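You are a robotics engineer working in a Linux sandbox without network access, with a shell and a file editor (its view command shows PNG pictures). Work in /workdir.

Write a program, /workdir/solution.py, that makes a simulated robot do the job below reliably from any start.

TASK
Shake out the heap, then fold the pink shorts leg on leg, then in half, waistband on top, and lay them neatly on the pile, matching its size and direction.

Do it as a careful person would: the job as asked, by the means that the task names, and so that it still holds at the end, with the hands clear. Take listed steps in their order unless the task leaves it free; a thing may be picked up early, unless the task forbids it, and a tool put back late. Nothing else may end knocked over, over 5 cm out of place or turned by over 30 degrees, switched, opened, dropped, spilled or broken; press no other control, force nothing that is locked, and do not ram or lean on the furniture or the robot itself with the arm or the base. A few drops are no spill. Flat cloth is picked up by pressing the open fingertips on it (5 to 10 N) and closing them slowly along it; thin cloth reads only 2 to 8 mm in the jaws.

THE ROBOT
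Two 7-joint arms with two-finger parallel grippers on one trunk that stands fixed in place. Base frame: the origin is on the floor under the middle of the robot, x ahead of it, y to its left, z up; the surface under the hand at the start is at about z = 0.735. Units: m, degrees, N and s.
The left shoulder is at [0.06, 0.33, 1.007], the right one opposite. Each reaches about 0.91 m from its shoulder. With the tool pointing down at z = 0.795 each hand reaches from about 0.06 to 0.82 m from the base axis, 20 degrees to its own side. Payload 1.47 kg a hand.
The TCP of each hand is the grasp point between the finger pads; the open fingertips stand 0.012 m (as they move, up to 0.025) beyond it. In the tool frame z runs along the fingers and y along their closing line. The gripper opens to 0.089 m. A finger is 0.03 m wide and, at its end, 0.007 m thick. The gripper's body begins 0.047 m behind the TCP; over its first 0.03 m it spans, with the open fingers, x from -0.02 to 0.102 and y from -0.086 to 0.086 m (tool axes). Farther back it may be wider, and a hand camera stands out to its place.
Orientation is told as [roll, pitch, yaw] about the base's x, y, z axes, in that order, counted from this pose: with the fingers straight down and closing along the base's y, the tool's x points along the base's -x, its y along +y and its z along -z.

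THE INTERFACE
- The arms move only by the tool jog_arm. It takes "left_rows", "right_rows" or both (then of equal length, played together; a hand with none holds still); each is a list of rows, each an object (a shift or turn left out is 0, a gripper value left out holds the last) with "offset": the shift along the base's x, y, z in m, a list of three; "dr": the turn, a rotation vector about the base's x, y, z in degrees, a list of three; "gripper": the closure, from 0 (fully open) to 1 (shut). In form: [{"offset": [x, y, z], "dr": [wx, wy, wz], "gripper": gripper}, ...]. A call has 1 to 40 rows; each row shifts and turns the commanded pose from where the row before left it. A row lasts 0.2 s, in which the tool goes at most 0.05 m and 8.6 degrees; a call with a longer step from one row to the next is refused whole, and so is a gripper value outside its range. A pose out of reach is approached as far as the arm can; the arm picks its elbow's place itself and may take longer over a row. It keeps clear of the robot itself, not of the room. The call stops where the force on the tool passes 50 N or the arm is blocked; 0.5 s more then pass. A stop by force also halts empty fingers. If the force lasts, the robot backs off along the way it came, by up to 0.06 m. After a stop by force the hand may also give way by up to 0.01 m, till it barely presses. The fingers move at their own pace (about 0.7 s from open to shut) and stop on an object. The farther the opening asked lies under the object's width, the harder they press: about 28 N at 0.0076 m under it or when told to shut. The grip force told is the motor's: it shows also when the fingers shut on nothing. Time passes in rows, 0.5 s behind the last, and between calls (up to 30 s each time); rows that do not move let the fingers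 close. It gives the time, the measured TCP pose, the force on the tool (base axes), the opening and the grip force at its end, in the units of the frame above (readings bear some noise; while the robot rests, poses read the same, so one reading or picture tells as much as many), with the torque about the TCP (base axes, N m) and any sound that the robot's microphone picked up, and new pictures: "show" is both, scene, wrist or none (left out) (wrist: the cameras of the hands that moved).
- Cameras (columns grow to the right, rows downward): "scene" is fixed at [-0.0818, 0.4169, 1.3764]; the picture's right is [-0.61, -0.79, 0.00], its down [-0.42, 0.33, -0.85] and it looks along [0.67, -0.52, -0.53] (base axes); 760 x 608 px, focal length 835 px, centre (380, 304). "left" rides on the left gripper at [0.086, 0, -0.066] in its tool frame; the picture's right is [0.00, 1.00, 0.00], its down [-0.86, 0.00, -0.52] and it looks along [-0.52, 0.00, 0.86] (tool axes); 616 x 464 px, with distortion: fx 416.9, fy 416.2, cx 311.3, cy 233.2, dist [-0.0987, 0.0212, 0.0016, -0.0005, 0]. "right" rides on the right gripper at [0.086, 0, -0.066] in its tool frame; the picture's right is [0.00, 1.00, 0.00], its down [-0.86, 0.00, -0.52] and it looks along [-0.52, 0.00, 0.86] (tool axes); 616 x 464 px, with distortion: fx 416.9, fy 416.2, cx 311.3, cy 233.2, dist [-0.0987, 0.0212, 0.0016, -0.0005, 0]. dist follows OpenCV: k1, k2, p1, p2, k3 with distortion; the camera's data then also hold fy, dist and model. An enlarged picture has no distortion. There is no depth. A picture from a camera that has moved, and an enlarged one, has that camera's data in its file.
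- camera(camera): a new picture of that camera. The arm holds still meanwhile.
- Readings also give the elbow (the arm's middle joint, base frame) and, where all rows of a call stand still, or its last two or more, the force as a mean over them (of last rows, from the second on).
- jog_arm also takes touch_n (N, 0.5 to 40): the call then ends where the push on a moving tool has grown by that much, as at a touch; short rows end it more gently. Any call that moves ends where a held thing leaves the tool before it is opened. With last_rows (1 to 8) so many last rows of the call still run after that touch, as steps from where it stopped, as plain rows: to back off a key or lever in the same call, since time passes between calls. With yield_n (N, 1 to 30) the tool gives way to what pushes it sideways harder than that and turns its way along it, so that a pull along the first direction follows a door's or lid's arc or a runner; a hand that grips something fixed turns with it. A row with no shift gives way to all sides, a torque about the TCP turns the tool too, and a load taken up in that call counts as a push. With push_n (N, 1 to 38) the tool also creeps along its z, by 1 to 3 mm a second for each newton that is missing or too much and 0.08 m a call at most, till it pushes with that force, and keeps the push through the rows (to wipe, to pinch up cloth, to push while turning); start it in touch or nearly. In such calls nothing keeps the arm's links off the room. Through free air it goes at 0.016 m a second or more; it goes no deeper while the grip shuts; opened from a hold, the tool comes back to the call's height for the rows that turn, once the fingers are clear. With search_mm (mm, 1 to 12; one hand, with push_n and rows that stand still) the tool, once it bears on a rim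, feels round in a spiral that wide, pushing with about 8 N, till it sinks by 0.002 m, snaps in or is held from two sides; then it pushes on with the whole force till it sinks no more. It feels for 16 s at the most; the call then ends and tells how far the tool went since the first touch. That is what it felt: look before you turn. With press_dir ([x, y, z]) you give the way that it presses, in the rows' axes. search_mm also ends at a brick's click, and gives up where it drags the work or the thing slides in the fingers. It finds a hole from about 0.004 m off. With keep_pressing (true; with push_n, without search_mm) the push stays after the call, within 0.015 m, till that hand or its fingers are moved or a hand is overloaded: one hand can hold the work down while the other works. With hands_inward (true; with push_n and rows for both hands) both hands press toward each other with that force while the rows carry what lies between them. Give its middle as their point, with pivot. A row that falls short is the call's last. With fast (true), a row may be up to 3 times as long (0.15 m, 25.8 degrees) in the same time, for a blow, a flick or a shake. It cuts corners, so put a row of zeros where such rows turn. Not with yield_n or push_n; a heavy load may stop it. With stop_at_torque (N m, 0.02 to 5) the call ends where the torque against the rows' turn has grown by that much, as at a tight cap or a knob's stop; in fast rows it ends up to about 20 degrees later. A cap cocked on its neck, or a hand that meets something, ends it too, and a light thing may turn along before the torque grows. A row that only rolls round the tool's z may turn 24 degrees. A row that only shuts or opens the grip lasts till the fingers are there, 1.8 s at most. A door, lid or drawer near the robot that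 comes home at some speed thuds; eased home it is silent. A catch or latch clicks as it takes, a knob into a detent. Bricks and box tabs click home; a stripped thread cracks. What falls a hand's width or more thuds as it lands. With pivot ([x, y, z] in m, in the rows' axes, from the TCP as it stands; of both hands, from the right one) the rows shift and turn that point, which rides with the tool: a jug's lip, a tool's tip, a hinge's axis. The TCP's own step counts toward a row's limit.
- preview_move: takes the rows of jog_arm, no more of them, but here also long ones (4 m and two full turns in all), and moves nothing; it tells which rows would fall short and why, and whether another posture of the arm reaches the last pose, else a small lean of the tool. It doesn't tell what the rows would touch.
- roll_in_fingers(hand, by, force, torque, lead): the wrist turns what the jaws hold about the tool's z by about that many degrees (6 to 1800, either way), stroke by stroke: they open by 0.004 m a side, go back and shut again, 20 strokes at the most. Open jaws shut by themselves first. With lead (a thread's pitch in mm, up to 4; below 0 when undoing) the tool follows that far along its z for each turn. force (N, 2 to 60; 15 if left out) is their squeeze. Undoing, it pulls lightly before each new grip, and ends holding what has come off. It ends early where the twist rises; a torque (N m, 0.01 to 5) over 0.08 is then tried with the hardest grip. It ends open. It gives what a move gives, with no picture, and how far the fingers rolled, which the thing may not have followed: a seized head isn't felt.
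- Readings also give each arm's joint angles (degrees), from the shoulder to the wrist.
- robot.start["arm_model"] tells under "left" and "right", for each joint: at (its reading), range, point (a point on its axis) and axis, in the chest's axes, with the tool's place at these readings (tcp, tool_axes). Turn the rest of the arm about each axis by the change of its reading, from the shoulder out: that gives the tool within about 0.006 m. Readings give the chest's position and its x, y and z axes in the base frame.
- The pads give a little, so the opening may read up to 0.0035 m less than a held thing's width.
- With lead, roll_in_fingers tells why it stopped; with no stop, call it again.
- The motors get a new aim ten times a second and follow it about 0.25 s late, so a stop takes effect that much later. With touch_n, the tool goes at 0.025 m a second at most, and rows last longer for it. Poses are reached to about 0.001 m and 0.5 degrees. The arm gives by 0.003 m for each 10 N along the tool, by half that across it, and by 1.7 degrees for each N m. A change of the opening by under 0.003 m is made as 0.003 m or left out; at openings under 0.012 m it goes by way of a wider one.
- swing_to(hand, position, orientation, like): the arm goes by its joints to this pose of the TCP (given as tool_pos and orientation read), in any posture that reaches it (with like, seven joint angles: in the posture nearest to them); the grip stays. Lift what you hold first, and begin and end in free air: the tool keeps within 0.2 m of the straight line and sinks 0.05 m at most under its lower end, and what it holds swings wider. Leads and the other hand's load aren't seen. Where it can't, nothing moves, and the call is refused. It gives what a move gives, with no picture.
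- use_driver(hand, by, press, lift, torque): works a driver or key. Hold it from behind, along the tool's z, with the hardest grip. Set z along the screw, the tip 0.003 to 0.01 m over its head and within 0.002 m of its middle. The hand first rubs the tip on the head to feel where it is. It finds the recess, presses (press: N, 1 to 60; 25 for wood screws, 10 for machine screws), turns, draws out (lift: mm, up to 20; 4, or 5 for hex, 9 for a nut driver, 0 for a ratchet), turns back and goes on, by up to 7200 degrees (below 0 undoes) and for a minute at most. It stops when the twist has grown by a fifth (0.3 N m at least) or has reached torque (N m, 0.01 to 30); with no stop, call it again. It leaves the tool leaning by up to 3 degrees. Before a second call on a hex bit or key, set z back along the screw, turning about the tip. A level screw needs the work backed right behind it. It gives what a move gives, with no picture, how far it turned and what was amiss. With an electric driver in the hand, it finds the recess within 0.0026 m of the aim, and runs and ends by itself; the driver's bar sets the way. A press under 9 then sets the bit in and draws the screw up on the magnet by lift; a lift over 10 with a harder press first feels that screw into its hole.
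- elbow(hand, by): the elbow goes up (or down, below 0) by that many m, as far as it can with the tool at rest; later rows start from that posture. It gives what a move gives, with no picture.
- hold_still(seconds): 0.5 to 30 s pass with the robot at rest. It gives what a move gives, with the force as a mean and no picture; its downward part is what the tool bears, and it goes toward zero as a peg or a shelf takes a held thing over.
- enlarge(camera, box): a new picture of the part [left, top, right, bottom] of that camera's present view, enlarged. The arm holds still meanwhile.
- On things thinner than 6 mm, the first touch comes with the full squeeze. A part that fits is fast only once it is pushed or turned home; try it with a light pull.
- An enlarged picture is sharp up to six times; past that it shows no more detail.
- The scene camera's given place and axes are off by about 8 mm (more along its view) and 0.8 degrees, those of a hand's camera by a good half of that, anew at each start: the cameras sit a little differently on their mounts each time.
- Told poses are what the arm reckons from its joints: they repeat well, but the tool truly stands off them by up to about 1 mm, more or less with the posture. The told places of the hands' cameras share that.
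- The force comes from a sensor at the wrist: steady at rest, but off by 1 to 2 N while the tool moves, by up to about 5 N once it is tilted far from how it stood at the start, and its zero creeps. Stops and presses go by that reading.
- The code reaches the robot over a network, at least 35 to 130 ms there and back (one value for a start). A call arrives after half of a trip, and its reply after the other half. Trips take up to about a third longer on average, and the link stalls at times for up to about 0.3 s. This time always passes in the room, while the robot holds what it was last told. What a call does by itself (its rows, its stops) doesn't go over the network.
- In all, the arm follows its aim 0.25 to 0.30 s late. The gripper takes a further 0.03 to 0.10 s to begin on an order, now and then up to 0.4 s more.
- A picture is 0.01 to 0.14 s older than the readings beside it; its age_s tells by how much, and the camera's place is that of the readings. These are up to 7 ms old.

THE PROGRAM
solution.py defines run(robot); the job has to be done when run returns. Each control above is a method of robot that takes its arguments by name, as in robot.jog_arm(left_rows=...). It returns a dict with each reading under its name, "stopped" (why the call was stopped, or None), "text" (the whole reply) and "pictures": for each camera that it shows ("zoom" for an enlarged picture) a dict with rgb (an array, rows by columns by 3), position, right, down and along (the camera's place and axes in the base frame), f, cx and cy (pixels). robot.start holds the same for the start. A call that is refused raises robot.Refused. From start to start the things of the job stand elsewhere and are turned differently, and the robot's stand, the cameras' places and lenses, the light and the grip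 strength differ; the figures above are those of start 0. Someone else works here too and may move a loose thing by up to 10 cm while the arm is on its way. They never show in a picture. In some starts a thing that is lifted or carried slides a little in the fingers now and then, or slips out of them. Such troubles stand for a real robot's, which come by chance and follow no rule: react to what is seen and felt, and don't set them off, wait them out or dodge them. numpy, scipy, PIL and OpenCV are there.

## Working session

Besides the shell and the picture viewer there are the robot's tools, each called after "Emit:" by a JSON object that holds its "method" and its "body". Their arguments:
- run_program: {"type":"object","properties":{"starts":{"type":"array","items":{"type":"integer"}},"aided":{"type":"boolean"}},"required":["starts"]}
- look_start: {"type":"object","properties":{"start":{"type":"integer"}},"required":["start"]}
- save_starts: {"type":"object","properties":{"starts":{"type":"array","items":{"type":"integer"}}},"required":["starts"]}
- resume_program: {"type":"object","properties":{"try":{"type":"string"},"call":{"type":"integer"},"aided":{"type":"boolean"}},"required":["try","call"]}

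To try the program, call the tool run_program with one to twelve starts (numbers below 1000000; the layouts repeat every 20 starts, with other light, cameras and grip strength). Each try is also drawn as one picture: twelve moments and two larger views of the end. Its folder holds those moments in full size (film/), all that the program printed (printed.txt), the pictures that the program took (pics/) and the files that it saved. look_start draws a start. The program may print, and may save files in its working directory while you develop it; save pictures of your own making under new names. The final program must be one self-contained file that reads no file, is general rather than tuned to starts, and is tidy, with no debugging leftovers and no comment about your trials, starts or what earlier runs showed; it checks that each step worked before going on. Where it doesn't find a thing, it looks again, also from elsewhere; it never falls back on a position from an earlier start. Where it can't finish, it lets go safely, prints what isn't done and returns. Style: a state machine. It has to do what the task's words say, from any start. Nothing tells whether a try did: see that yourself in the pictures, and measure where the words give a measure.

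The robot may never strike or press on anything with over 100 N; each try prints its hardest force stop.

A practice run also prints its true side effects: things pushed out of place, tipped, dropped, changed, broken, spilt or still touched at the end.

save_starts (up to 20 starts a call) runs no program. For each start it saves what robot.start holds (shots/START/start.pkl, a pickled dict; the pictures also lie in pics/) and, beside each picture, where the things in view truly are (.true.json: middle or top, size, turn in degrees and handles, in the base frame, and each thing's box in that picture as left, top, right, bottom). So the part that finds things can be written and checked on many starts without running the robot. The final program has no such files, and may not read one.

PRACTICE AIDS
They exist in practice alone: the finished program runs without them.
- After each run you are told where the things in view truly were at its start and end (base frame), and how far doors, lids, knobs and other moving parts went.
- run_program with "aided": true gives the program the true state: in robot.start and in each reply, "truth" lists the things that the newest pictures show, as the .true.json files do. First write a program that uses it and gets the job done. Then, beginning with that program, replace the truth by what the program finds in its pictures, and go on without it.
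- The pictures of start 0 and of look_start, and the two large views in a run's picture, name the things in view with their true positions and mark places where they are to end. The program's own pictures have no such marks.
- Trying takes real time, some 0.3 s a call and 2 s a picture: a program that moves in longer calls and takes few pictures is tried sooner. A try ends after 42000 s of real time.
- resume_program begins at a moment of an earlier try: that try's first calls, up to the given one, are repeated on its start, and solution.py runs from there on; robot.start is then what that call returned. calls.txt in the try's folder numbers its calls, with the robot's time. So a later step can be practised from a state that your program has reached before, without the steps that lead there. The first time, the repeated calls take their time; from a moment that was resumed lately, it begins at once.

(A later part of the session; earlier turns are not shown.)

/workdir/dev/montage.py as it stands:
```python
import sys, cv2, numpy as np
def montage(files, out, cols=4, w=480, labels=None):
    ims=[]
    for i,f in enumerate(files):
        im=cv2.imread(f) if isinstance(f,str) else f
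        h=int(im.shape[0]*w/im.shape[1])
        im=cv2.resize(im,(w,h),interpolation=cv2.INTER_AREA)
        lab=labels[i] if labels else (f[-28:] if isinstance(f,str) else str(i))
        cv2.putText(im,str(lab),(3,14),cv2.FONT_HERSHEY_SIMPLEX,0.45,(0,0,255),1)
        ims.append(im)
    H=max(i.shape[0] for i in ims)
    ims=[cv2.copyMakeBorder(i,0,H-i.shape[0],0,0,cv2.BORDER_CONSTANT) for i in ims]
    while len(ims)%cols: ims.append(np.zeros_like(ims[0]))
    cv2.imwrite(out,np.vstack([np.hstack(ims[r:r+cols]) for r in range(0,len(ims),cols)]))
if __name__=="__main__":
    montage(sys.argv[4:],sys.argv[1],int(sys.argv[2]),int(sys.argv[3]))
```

```bash
cd /workdir; ls runs; cut -c1-170 runs/005_start0/log.txt | grep -v '^#.* pic' | tail -n 130
```

```text
002_start7
003_start0
004_start0
004_start1
004_start2
004_start3
005_start0
005_start1
005_start10
005_start11
005_start12
005_start2
005_start3
005_start7
    truth [[0.487, 0.048, 0.736], [0.616, 0.057, 0.736], [0.615, 0.162, 0.74], [0.467, 0.187, 0.737]] [0.573, 0.114, 0.736] 0.18 0.85
#1 look t=2.7 real=7 
    l [0.4603, 0.2498, 1.0986] [180, 31, 0] w 0.0889 F [-0.6, -0.3, 0.0] q [23, -36, -6, 139, -17, 48, 25] e [-0.06, 0.39, 1.27]
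    r [0.4405, -0.2499, 1.149] [-180, 31, 0] w 0.0889 F [0.2, 0.0, 1.2] q [21, -39, -3, 133, -13, 57, 22] e [-0.08, -0.39, 1.27]
    truth [[0.487, 0.048, 0.736], [0.616, 0.057, 0.736], [0.615, 0.162, 0.74], [0.467, 0.187, 0.737]] [0.573, 0.114, 0.736] 0.18 0.85
    truth [[0.487, 0.048, 0.736], [0.616, 0.057, 0.736], [0.615, 0.162, 0.74], [0.467, 0.187, 0.737]] [0.573, 0.114, 0.736] 0.18 0.85
    truth [[0.487, 0.048, 0.736], [0.616, 0.057, 0.736], [0.615, 0.162, 0.74], [0.467, 0.187, 0.737]] [0.573, 0.114, 0.736] 0.18 0.85
#4  t=5.2 real=14 
    l [0.4502, 0.4993, 1.0004] [180, 0, 0] w 0.0889 F [0.0, 0.0, -0.1] q [22, -13, -42, 121, -9, 68, -15] e [0.05, 0.37, 1.3]
    r [0.4403, -0.25, 1.1492] [-180, 31, 0] w 0.0889 F [-0.4, 0.1, 1.4] q [21, -39, -3, 133, -13, 57, 22] e [-0.08, -0.39, 1.27]
    truth [[0.487, 0.048, 0.736], [0.616, 0.057, 0.736], [0.615, 0.162, 0.74], [0.467, 0.187, 0.737]] [0.573, 0.114, 0.736] 0.18 0.85
#5 pinchA t=7.8 real=45 
    l [0.4503, 0.499, 1.0002] [180, 0, 0] w 0.0889 F [-0.1, 0.1, -0.2] q [22, -13, -42, 121, -9, 68, -15] e [0.05, 0.37, 1.3]
    r [0.4768, 0.1709, 0.7734] [-170, 0, 0] w 0.0448 F [-0.1, 1.1, 5.6] q [40, 49, 14, 77, -13, 54, 47] e [0.25, -0.16, 1.16]
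    truth [[0.486, 0.048, 0.736], [0.622, 0.06, 0.737], [0.623, 0.164, 0.745], [0.467, 0.187, 0.737]] [0.578, 0.114, 0.736] 0.18 0.835
#6 pinchB t=9.1 real=100 STOP stopped in row 3 (right hand): the force on the tool changed by as much as was asked; the commanded pose now l
    l [0.4502, 0.4991, 1.0002] [180, 0, 0] w 0.0889 F [-0.3, -0.1, 0.1] q [22, -13, -42, 121, -9, 68, -15] e [0.05, 0.37, 1.3]
    r [0.4772, 0.1716, 0.7716] [-170, 0, 0] w 0.0451 F [0.1, 1.3, 2.9] q [40, 49, 14, 78, -13, 53, 47] e [0.25, -0.15, 1.16]
    truth [[0.486, 0.048, 0.736], [0.622, 0.06, 0.737], [0.623, 0.164, 0.744], [0.467, 0.186, 0.736]] [0.578, 0.114, 0.737] 0.18 0.834
#7 pinchC t=19.6 real=446 
    l [0.4502, 0.4991, 1.0002] [180, 0, 0] w 0.0889 F [-0.1, 0.0, -0.1] q [22, -13, -42, 121, -9, 68, -15] e [0.05, 0.37, 1.3]
    r [0.4771, 0.1698, 0.7638] [-170, 0, 0] w 0.0 F [-0.4, -0.9, 6.3] q [40, 50, 14, 78, -13, 53, 47] e [0.25, -0.15, 1.16]
    truth [[0.486, 0.048, 0.736], [0.622, 0.061, 0.736], [0.624, 0.165, 0.742], [0.467, 0.186, 0.737]] [0.579, 0.114, 0.736] 0.18 0.837
#8 pull t=21.7 real=499 
    l [0.4505, 0.4989, 0.9999] [180, 0, 0] w 0.0889 F [-0.3, 0.1, 0.0] q [22, -13, -42, 121, -9, 68, -15] e [0.05, 0.37, 1.3]
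    r [0.3498, -0.0014, 0.8963] [-180, 0, 0] w 0.0 F [0.1, 0.6, -0.1] q [30, 0, 17, 130, 0, 50, 48] e [0.09, -0.29, 1.3]
    truth [[0.486, 0.048, 0.736], [0.622, 0.061, 0.736], [0.624, 0.165, 0.742], [0.467, 0.186, 0.737]] [0.578, 0.114, 0.736] 0.18 0.84
#9 look t=23.0 real=521 
    l [0.5101, 0.2492, 1.0493] [180, 31, 0] w 0.0889 F [-0.1, -0.5, 0.7] q [25, -25, -12, 138, -20, 37, 26] e [-0.01, 0.37, 1.29]
    r [0.3497, -0.0012, 0.8963] [-180, 0, 0] w 0.0 F [0.1, 0.2, -0.2] q [30, 0, 17, 130, 0, 50, 48] e [0.09, -0.29, 1.3]
    truth [[0.486, 0.048, 0.736], [0.622, 0.061, 0.736], [0.624, 0.165, 0.742], [0.467, 0.186, 0.737]] [0.578, 0.114, 0.736] 0.18 0.84
#10 pinchA t=25.8 real=563 
    l [0.6155, 0.1577, 0.7707] [138, 0, 0] w 0.0448 F [0.0, -0.3, 0.8] q [27, 36, -11, 100, 10, 44, -31] e [0.26, 0.24, 1.21]
    r [0.3496, -0.0013, 0.8962] [-180, 0, 0] w 0.0 F [0.3, 0.2, -0.1] q [30, 0, 17, 130, 0, 50, 48] e [0.09, -0.29, 1.3]
    truth [[0.486, 0.048, 0.736], [0.622, 0.061, 0.736], [0.624, 0.165, 0.74], [0.467, 0.186, 0.737]] [0.578, 0.114, 0.736] 0.18 0.84
#11 pinchB t=27.3 real=601 STOP stopped in row 4 (left hand): the force on the tool changed by as much as was asked; the commanded pose now li
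    l [0.6168, 0.157, 0.7639] [138, 0, 0] w 0.0448 F [-0.1, -0.2, 2.8] q [27, 37, -11, 100, 10, 43, -31] e [0.26, 0.24, 1.21]
    r [0.3496, -0.0014, 0.8963] [-180, 0, 0] w 0.0 F [0.1, 0.3, 0.2] q [30, 0, 17, 130, 0, 50, 48] e [0.09, -0.29, 1.3]
    truth [[0.486, 0.048, 0.736], [0.622, 0.062, 0.736], [0.626, 0.164, 0.737], [0.467, 0.186, 0.737]] [0.578, 0.114, 0.736] 0.18 0.84
#12 pinchC t=30.8 real=695 
    l [0.6177, 0.1557, 0.7635] [138, 0, 0] w 0.0046 F [-0.6, -0.8, 7.9] q [27, 37, -11, 100, 10, 43, -31] e [0.26, 0.24, 1.21]
    r [0.3495, -0.0013, 0.8963] [-180, 0, 0] w 0.0 F [0.1, 0.3, 0.0] q [30, 0, 17, 130, 0, 50, 48] e [0.09, -0.29, 1.3]
    truth [[0.486, 0.048, 0.736], [0.63, 0.071, 0.736], [0.618, 0.156, 0.736], [0.468, 0.186, 0.737]] [0.578, 0.115, 0.736] 0.18 0.84
#13 got t=32.3 real=728 
    l [0.6158, 0.1577, 0.8589] [138, 0, 0] w 0.0046 F [-0.3, -0.4, -0.6] q [27, 28, -12, 98, 7, 54, -30] e [0.23, 0.26, 1.24]
    r [0.3496, -0.0012, 0.8962] [-180, 0, 0] w 0.0 F [0.2, 0.3, -0.1] q [30, 0, 17, 130, 0, 50, 48] e [0.09, -0.29, 1.3]
    truth [[0.486, 0.048, 0.736], [0.665, 0.112, 0.78], [0.616, 0.157, 0.831], [0.468, 0.186, 0.737]] [0.586, 0.112, 0.737] 0.17 0.861
#14 lift t=35.8 real=794 
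    l [0.4499, 0.4199, 1.2998] [180, 30, 0] w 0.0046 F [-0.4, -0.1, -2.0] q [17, -29, -20, 97, -8, 80, -3] e [-0.03, 0.38, 1.29]
    r [0.4514, 0.0802, 1.2983] [-180, 30, 15] w 0.0 F [0.7, 0.9, 1.4] q [34, 3, 18, 70, -15, 76, 52] e [0.11, -0.28, 1.3]
    truth [[0.456, 0.297, 0.737], [0.503, 0.478, 1.245], [0.463, 0.42, 1.274], [0.534, 0.536, 0.945]] [0.534, 0.454, 1.092] 0.13 1.307
#15 shake t=37.8 real=832 
    l [0.4472, 0.4224, 1.3028] [181, 30, 0] w 0.0046 F [-1.4, 1.7, -0.8] q [17, -29, -20, 97, -8, 80, -3] e [-0.03, 0.38, 1.29]
    r [0.4446, 0.0819, 1.3024] [-180, 30, 15] w 0.0 F [-1.2, 0.2, 2.1] q [33, 2, 19, 71, -15, 75, 52] e [0.1, -0.28, 1.3]
    truth [[0.422, 0.317, 0.737], [0.483, 0.478, 1.239], [0.461, 0.423, 1.277], [0.547, 0.481, 0.938]] [0.531, 0.423, 1.092] 0.13 1.308
#16 taut t=39.7 real=863 
    l [0.4503, 0.4352, 1.3001] [180, 30, 0] w 0.0046 F [-0.4, -0.1, -2.1] q [17, -29, -22, 96, -8, 80, -5] e [-0.03, 0.38, 1.29]
    r [0.4498, 0.0804, 1.3006] [-180, 30, 15] w 0.0 F [0.2, 0.6, 1.3] q [33, 3, 19, 70, -15, 76, 52] e [0.11, -0.28, 1.3]
    truth [[0.43, 0.313, 0.737], [0.48, 0.49, 1.235], [0.464, 0.435, 1.274], [0.551, 0.5, 0.934]] [0.537, 0.441, 1.089] 0.13 1.305
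#17 shake t=41.6 real=900 
    l [0.4481, 0.4367, 1.3021] [181, 30, 0] w 0.0046 F [-1.5, 0.7, -0.7] q [18, -29, -22, 96, -8, 80, -5] e [-0.03, 0.38, 1.29]
    r [0.445, 0.0818, 1.3036] [-180, 30, 15] w 0.0 F [-0.9, 0.5, 3.0] q [32, 2, 20, 70, -15, 76, 52] e [0.1, -0.28, 1.3]
    truth [[0.425, 0.333, 0.737], [0.487, 0.493, 1.239], [0.461, 0.437, 1.277], [0.544, 0.493, 0.933]] [0.531, 0.441, 1.091] 0.12 1.308
#18 taut t=42.5 real=916 
    l [0.4499, 0.4496, 1.2999] [180, 30, 0] w 0.0046 F [-0.3, -0.2, -1.9] q [18, -28, -24, 95, -8, 80, -7] e [-0.03, 0.38, 1.29]
    r [0.4503, 0.0794, 1.3001] [-180, 30, 15] w 0.0 F [0.6, 0.6, 1.4] q [32, 3, 20, 70, -15, 76, 52] e [0.1, -0.28, 1.3]
    truth [[0.434, 0.328, 0.737], [0.479, 0.506, 1.235], [0.463, 0.45, 1.274], [0.541, 0.527, 0.933]] [0.536, 0.47, 1.089] 0.12 1.305
#19 lay t=47.0 real=1020 
    l [0.2714, 0.4504, 0.776] [180, 0, 0] w 0.0046 F [1.9, 0.2, 4.2] q [103, 30, -118, 171, 50, 35, -63] e [0.07, 0.19, 1.27]
    r [0.2703, 0.0804, 0.7748] [-180, 0, 0] w 0.0 F [0.1, 0.2, 0.1] q [31, 20, 31, 130, -18, 33, 76] e [0.17, -0.23, 1.27]
    truth [[0.355, 0.313, 0.737], [0.294, 0.513, 0.745], [0.271, 0.45, 0.745], [0.528, 0.516, 0.739]] [0.44, 0.449, 0.781] 0.21 0.82
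#20 grip t=48.9 real=1061 
    l [0.2713, 0.4504, 0.7759] [180, 0, 0] w 0.0532 F [-0.3, 0.5, 0.7] q [103, 30, -118, 171, 50, 35, -63] e [0.07, 0.19, 1.27]
    r [0.2699, 0.0808, 0.775] [-180, 0, 0] w 0.0532 F [0.1, 0.1, -0.1] q [31, 20, 31, 130, -18, 33, 76] e [0.17, -0.23, 1.27]
    truth [[0.357, 0.311, 0.737], [0.321, 0.501, 0.75], [0.267, 0.444, 0.753], [0.528, 0.516, 0.739]] [0.441, 0.447, 0.78] 0.21 0.818
#21 flat t=52.0 real=1096 
    l [0.4597, 0.2694, 1.3185] [180, 31, 0] w 0.0532 F [-0.5, -0.4, 0.2] q [105, 44, -144, 90, 44, 96, -24] e [0.04, 0.15, 1.24]
    r [0.4002, -0.2006, 1.1003] [-180, 0, 0] w 0.0532 F [0.5, 0.2, -0.2] q [9, -22, 8, 116, 3, 85, 17] e [-0.0, -0.33, 1.3]
    truth [[0.357, 0.311, 0.737], [0.281, 0.531, 0.737], [0.261, 0.451, 0.757], [0.528, 0.516, 0.739]] [0.442, 0.448, 0.778] 0.23 0.814
#22 grip t=53.4 real=1100 
    l [0.4586, 0.2699, 1.3184] [180, 31, 0] w 0.0889 F [-0.4, -0.3, 0.4] q [106, 44, -144, 90, 44, 96, -24] e [0.04, 0.15, 1.24]
    r [0.4001, -0.2004, 1.1003] [-180, 0, 0] w 0.0532 F [0.5, 0.1, -0.3] q [9, -22, 8, 116, 3, 85, 17] e [-0.0, -0.33, 1.3]
    truth [[0.357, 0.311, 0.737], [0.281, 0.531, 0.737], [0.261, 0.451, 0.757], [0.528, 0.516, 0.739]] [0.442, 0.448, 0.778] 0.23 0.814
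    truth [[0.357, 0.311, 0.737], [0.281, 0.531, 0.737], [0.261, 0.451, 0.757], [0.528, 0.516, 0.739]] [0.442, 0.448, 0.778] 0.23 0.814
    truth [[0.357, 0.311, 0.737], [0.281, 0.531, 0.737], [0.261, 0.451, 0.757], [0.528, 0.516, 0.739]] [0.442, 0.448, 0.778] 0.23 0.814
    truth [[0.357, 0.311, 0.737], [0.281, 0.531, 0.737], [0.261, 0.451, 0.757], [0.528, 0.516, 0.739]] [0.442, 0.448, 0.778] 0.23 0.814
    truth [[0.357, 0.311, 0.737], [0.281, 0.531, 0.737], [0.261, 0.451, 0.757], [0.528, 0.516, 0.739]] [0.442, 0.448, 0.778] 0.23 0.814
```

```bash
cd /workdir; python3 dev/montage.py /tmp/m.jpg 4 480 runs/005_start{11,1,2,3,7,10,12}/my/*flat_left.png runs/005_start0/my/001_look_right.png; ls runs/005_start3/my/*.png | xargs -n1 basename | tr '\n' ' '; python3 dev/montage.py /tmp/m2.jpg 5 400 runs/005_start3/my/*.png
```

```text
001_look_left.png 001_look_right.png 002_z_left.png 006_lift_scene.png 007_side_right.png 009_side_right.png 010_lay_scene.png 011_tip_right.png 013_strip_left.png 013_strip_right.png 014_z_left.png 018_lift_scene.png 020_side_right.png 021_lay_scene.png 022_tip_right.png 023_z_right.png 027_both_left.png 027_both_right.png 027_both_scene.png 028_taut_scene.png 029_lay_left.png 029_lay_right.png 029_lay_scene.png 031_flat_left.png 031_flat_right.png 031_flat_scene.png 
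```

View /tmp/m.jpg

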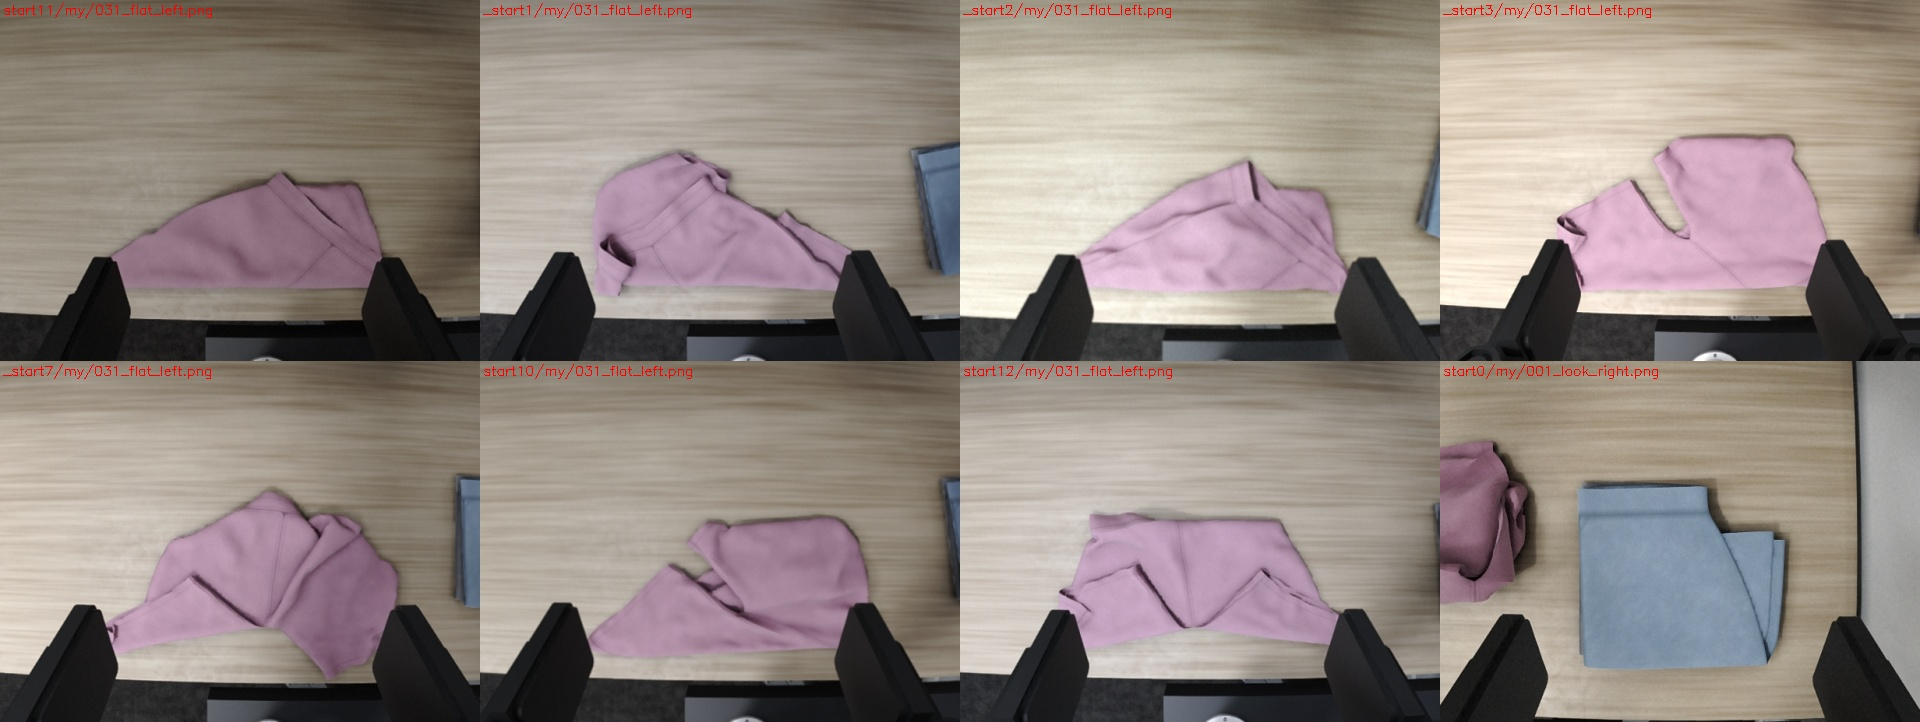

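View /tmp/m2.jpg

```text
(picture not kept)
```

```bash
cd /workdir; python3 dev/montage.py /tmp/m.jpg 3 616 runs/005_start3/my/023_z_right.png runs/005_start{11,1,2,7,10,12}/my/014_z_left.png runs/005_start{12,7}/my/023_z_right.png; python3 -c "
import cv2; print(cv2.imread('runs/005_start3/my/023_z_right.png').shape)"; cat runs/005_start3/my/023_z_right.json | cut -c1-400; for s in 11 1 2 3 7 10 12; do echo; echo start $s; grep -A3 -E '^#[0-9]+ (pinchC|lift|taut)' runs/005_start$s/log.txt | grep -v '^--' | sed -E 's/ q \[.*//; s/STOP.*/STOP/' | awk '/^#/{printf "\n%s %s %s %s",$1,$2,$3,$4} /^    [lr] /{printf " |%s %s%s%s w%s F%s%s%s", $1,$2,$3,$4,$9,$11,$12,$13}'; done
```

```text
(462, 616, 3)
{"position": [0.4191, 0.1005, 1.1991], "right": [-0.001, -1.0, 0.0016], "down": [-1.0, 0.001, -0.0024], "along": [0.0024, -0.0016, -1.0], "f": 1225.1, "cx": 699.1, "cy": 438.1, "age_s": 0.022, "truth": {"name": "pink pyjama shorts", "centre": [0.463, 0.427, 0.75], "corners": [[0.403, 0.716, 0.78], [0.393, 0.186, 0.745], [0.595, 0.208, 0.742], [0.562, 0.714, 0.74]], "top_z": 0.8, "own_corners": [[0

start 11

#5 pinchC t=9.3 real=227 |l [0.4077,0.1287,0.7707] w0.0083 F[2.2,0.7,8.1] |r [0.4405,-0.2504,1.1489] w0.0888 F[1.3,-0.5,0.0]
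#6 lift t=12.8 real=313 |l [0.4372,0.2505,1.4955] w0.004 F[0.2,2.4,-4.5] |r [0.4406,-0.2504,1.1489] w0.0888 F[1.2,-0.2,-0.5]
#17 pinchC t=37.4 real=736 |l [0.4727,0.1527,0.762] w0.0035 F[-0.3,2.4,8.1] |r [0.5195,-0.1676,1.1204] w0.0888 F[1.2,-0.1,1.0]
#18 lift t=40.2 real=784 |l [0.4389,0.2492,1.4969] w0.0035 F[0.9,2.6,-4.4] |r [0.5196,-0.1675,1.1203] w0.0888 F[1.7,0.3,1.3]
#26 pinchC t=56.6 real=1109 |l [0.4496,0.7192,0.8002] w0.0035 F[0.5,-0.9,-0.2] |r [0.5587,0.1341,0.7622] w0.0051 F[0.0,2.9,6.3]
#28 taut t=61.5 real=1197 |l [0.4513,0.6883,1.1991] w0.0035 F[-0.2,-4.2,-1.4] |r [0.4486,0.0522,1.1941] w0.0051 F[1.4,4.4,-1.1]
start 1

#5 pinchC t=13.6 real=294 |l [0.569,0.1805,0.7649] w0.008 F[0.9,-0.9,6.8] |r [0.4402,-0.25,1.1491] w0.0888 F[0.2,0.1,0.3]
#6 lift t=15.1 real=331 |l [0.5411,0.1955,0.901] w0.0 F[-0.4,0.1,-0.2] |r [0.4402,-0.2498,1.1491] w0.0888 F[0.1,0.2,0.3]
#17 pinchC t=43.6 real=672 |l [0.4594,-0.0132,0.7636] w0.0088 F[-1.3,1.1,7.1] |r [0.5197,-0.1679,1.1196] w0.0888 F[-0.3,1.2,0.6]
#18 lift t=46.4 real=727 |l [0.4406,0.2495,1.4967] w0.0036 F[-1.9,-0.7,-2.3] |r [0.52,-0.1679,1.1194] w0.0888 F[-0.3,1.1,0.5]
#26 pinchC t=62.1 real=1034 |l [0.4495,0.7201,0.8006] w0.0036 F[-0.1,-0.6,-0.3] |r [0.4457,0.2428,0.7623] w0.004 F[-0.5,1.4,6.4]
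#28 taut t=65.9 real=1108 |l [0.4532,0.6565,1.1956] w0.004 F[-0.8,-8.2,-1.0] |r [0.443,0.0599,1.1921] w0.004 F[-0.2,9.2,-0.5]
start 2

#5 pinchC t=9.9 real=160 |l [0.3608,0.0276,0.764] w0.0073 F[1.8,0.5,7.1] |r [0.4405,-0.2499,1.1488] w0.0888 F[0.2,-0.3,0.0]
#6 lift t=12.6 real=227 |l [0.4377,0.251,1.4951] w0.0035 F[1.1,-1.5,-1.4] |r [0.4408,-0.2498,1.1487] w0.0888 F[0.3,-0.4,-0.1]
#17 pinchC t=36.1 real=678 |l [0.5972,0.2187,0.7626] w0.0032 F[-1.1,2.1,6.8] |r [0.5201,-0.1699,1.1197] w0.0888 F[-0.1,0.0,-0.9]
#18 lift t=38.9 real=727 |l [0.4388,0.2481,1.4954] w0.0027 F[0.2,-2.1,-1.8] |r [0.5204,-0.17,1.1198] w0.0888 F[0.2,-0.1,-1.3]
#26 pinchC t=55.9 real=1068 |l [0.4506,0.7203,0.8029] w0.0027 F[-0.3,-1.0,-0.6] |r [0.5241,0.151,0.7657] w0.0032 F[-0.3,0.4,7.0]
#28 taut t=60.9 real=1152 |l [0.4515,0.6857,1.1997] w0.0027 F[-0.1,-5.5,-1.1] |r [0.448,0.0538,1.1949] w0.0032 F[0.0,4.4,-1.8]
start 3

#5 pinchC t=9.5 real=155 |l [0.6536,0.0704,0.7636] w0.0032 F[-2.3,0.6,7.3] |r [0.4404,-0.2502,1.1497] w0.0888 F[-0.2,0.1,-0.1]
#6 lift t=12.4 real=221 |l [0.4399,0.2506,1.4968] w0.0032 F[-0.1,0.8,-1.4] |r [0.4407,-0.2502,1.1496] w0.0888 F[-0.5,0.3,-0.4]
#17 pinchC t=35.4 real=624 |l [0.4681,0.1966,0.7625] w0.0044 F[0.0,2.3,6.0] |r [0.5195,-0.1709,1.1207] w0.0888 F[0.1,0.7,-0.2]
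#18 lift t=38.1 real=678 |l [0.4388,0.2504,1.4973] w0.0044 F[-0.4,0.5,-2.7] |r [0.5195,-0.1708,1.1207] w0.0888 F[0.0,1.0,-0.1]
#26 pinchC t=54.4 real=1023 |l [0.4504,0.7192,0.8002] w0.0044 F[0.0,-1.0,-0.4] |r [0.4987,0.1972,0.7643] w0.0036 F[0.1,3.0,6.9]
#28 taut t=58.1 real=1101 |l [0.4545,0.6542,1.1952] w0.0048 F[0.3,-8.7,-1.3] |r [0.4427,0.0608,1.1933] w0.0036 F[-0.7,9.7,-1.6]
start 7

#5 pinchC t=9.3 real=163 |l [0.5913,0.1996,0.7667] w0.0072 F[-0.4,-0.9,7.2] |r [0.4403,-0.249,1.1488] w0.0888 F[-0.4,-0.1,1.3]
#6 lift t=11.9 real=233 |l [0.4388,0.2511,1.4955] w0.0065 F[-0.5,-0.4,-2.4] |r [0.4406,-0.249,1.1487] w0.0888 F[-0.4,0.1,1.2]
#17 pinchC t=35.2 real=633 |l [0.4703,0.2497,0.7623] w0.0041 F[-0.5,1.0,6.8] |r [0.5204,-0.1696,1.1201] w0.0888 F[0.2,-0.7,-0.3]
#18 lift t=38.0 real=684 |l [0.4382,0.249,1.4971] w0.0041 F[-1.0,-0.3,-2.4] |r [0.5205,-0.1696,1.12] w0.0888 F[0.2,-0.9,-0.4]
#26 pinchC t=53.5 real=1002 |l [0.4495,0.7201,0.8011] w0.0036 F[-0.1,-1.0,0.2] |r [0.4539,0.2029,0.7654] w0.0043 F[0.0,0.3,7.9]
#28 taut t=57.5 real=1085 |l [0.4532,0.6578,1.1988] w0.0043 F[-0.5,-8.5,-0.6] |r [0.4435,0.0576,1.1922] w0.0041 F[0.0,7.7,-0.7]
start 10

#5 pinchC t=13.9 real=295 |l [0.399,0.1377,0.7652] w0.0077 F[1.1,-0.6,6.8] |r [0.4401,-0.2499,1.1494] w0.089 F[0.3,0.3,-0.1]
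#6 lift t=16.5 real=358 |l [0.4386,0.2514,1.4955] w0.0035 F[0.6,0.0,-3.1] |r [0.4404,-0.2497,1.1493] w0.089 F[0.7,0.3,0.0]
#17 pinchC t=43.2 real=813 |l [0.6341,0.1793,0.762] w0.0064 F[-2.9,1.3,8.5] |r [0.5195,-0.1706,1.1203] w0.089 F[0.2,-1.1,-0.2]
#18 lift t=46.0 real=863 |l [0.4389,0.2493,1.4963] w0.0026 F[-0.2,0.0,-2.8] |r [0.5196,-0.1706,1.1201] w0.089 F[0.1,-1.1,-0.3]
#26 pinchC t=65.1 real=1221 |l [0.4494,0.7194,0.8001] w0.0026 F[-0.2,-1.0,-0.7] |r [0.3806,0.1704,0.7643] w0.0035 F[-0.1,0.9,7.6]
#28 taut t=69.2 real=1271 |l [0.4529,0.6638,1.1992] w0.0029 F[-0.4,-7.0,-1.3] |r [0.4427,0.0562,1.1962] w0.0035 F[0.2,5.6,-1.3]
start 12

#5 pinchC t=8.9 real=148 |l [0.6782,0.1563,0.7657] w0.0044 F[-1.7,0.4,7.3] |r [0.4402,-0.2504,1.1494] w0.0889 F[0.1,0.0,-0.1]
#6 lift t=11.5 real=217 |l [0.4417,0.2498,1.4934] w0.0035 F[0.5,-0.1,-3.2] |r [0.4406,-0.2503,1.1491] w0.0889 F[0.3,-0.2,-0.1]
#17 pinchC t=35.7 real=660 |l [0.4173,0.2028,0.7667] w0.0044 F[1.4,1.5,6.7] |r [0.519,-0.1677,1.1203] w0.0889 F[0.0,0.0,0.2]
#18 lift t=38.4 real=712 |l [0.4394,0.2494,1.4959] w0.0044 F[1.4,-0.5,-2.7] |r [0.5191,-0.1676,1.1201] w0.0889 F[0.2,-0.1,0.0]
#26 pinchC t=55.4 real=1057 |l [0.4507,0.7182,0.8021] w0.0044 F[-0.1,-0.8,-0.1] |r [0.4759,0.1384,0.7634] w0.0029 F[-1.0,0.2,7.4]
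#28 taut t=60.1 real=1141 |l [0.4514,0.6838,1.1986] w0.0044 F[0.4,-4.5,-0.7] |r [0.4473,0.0531,1.1957] w0.0024 F[0.0,4.8,-1.1]
```

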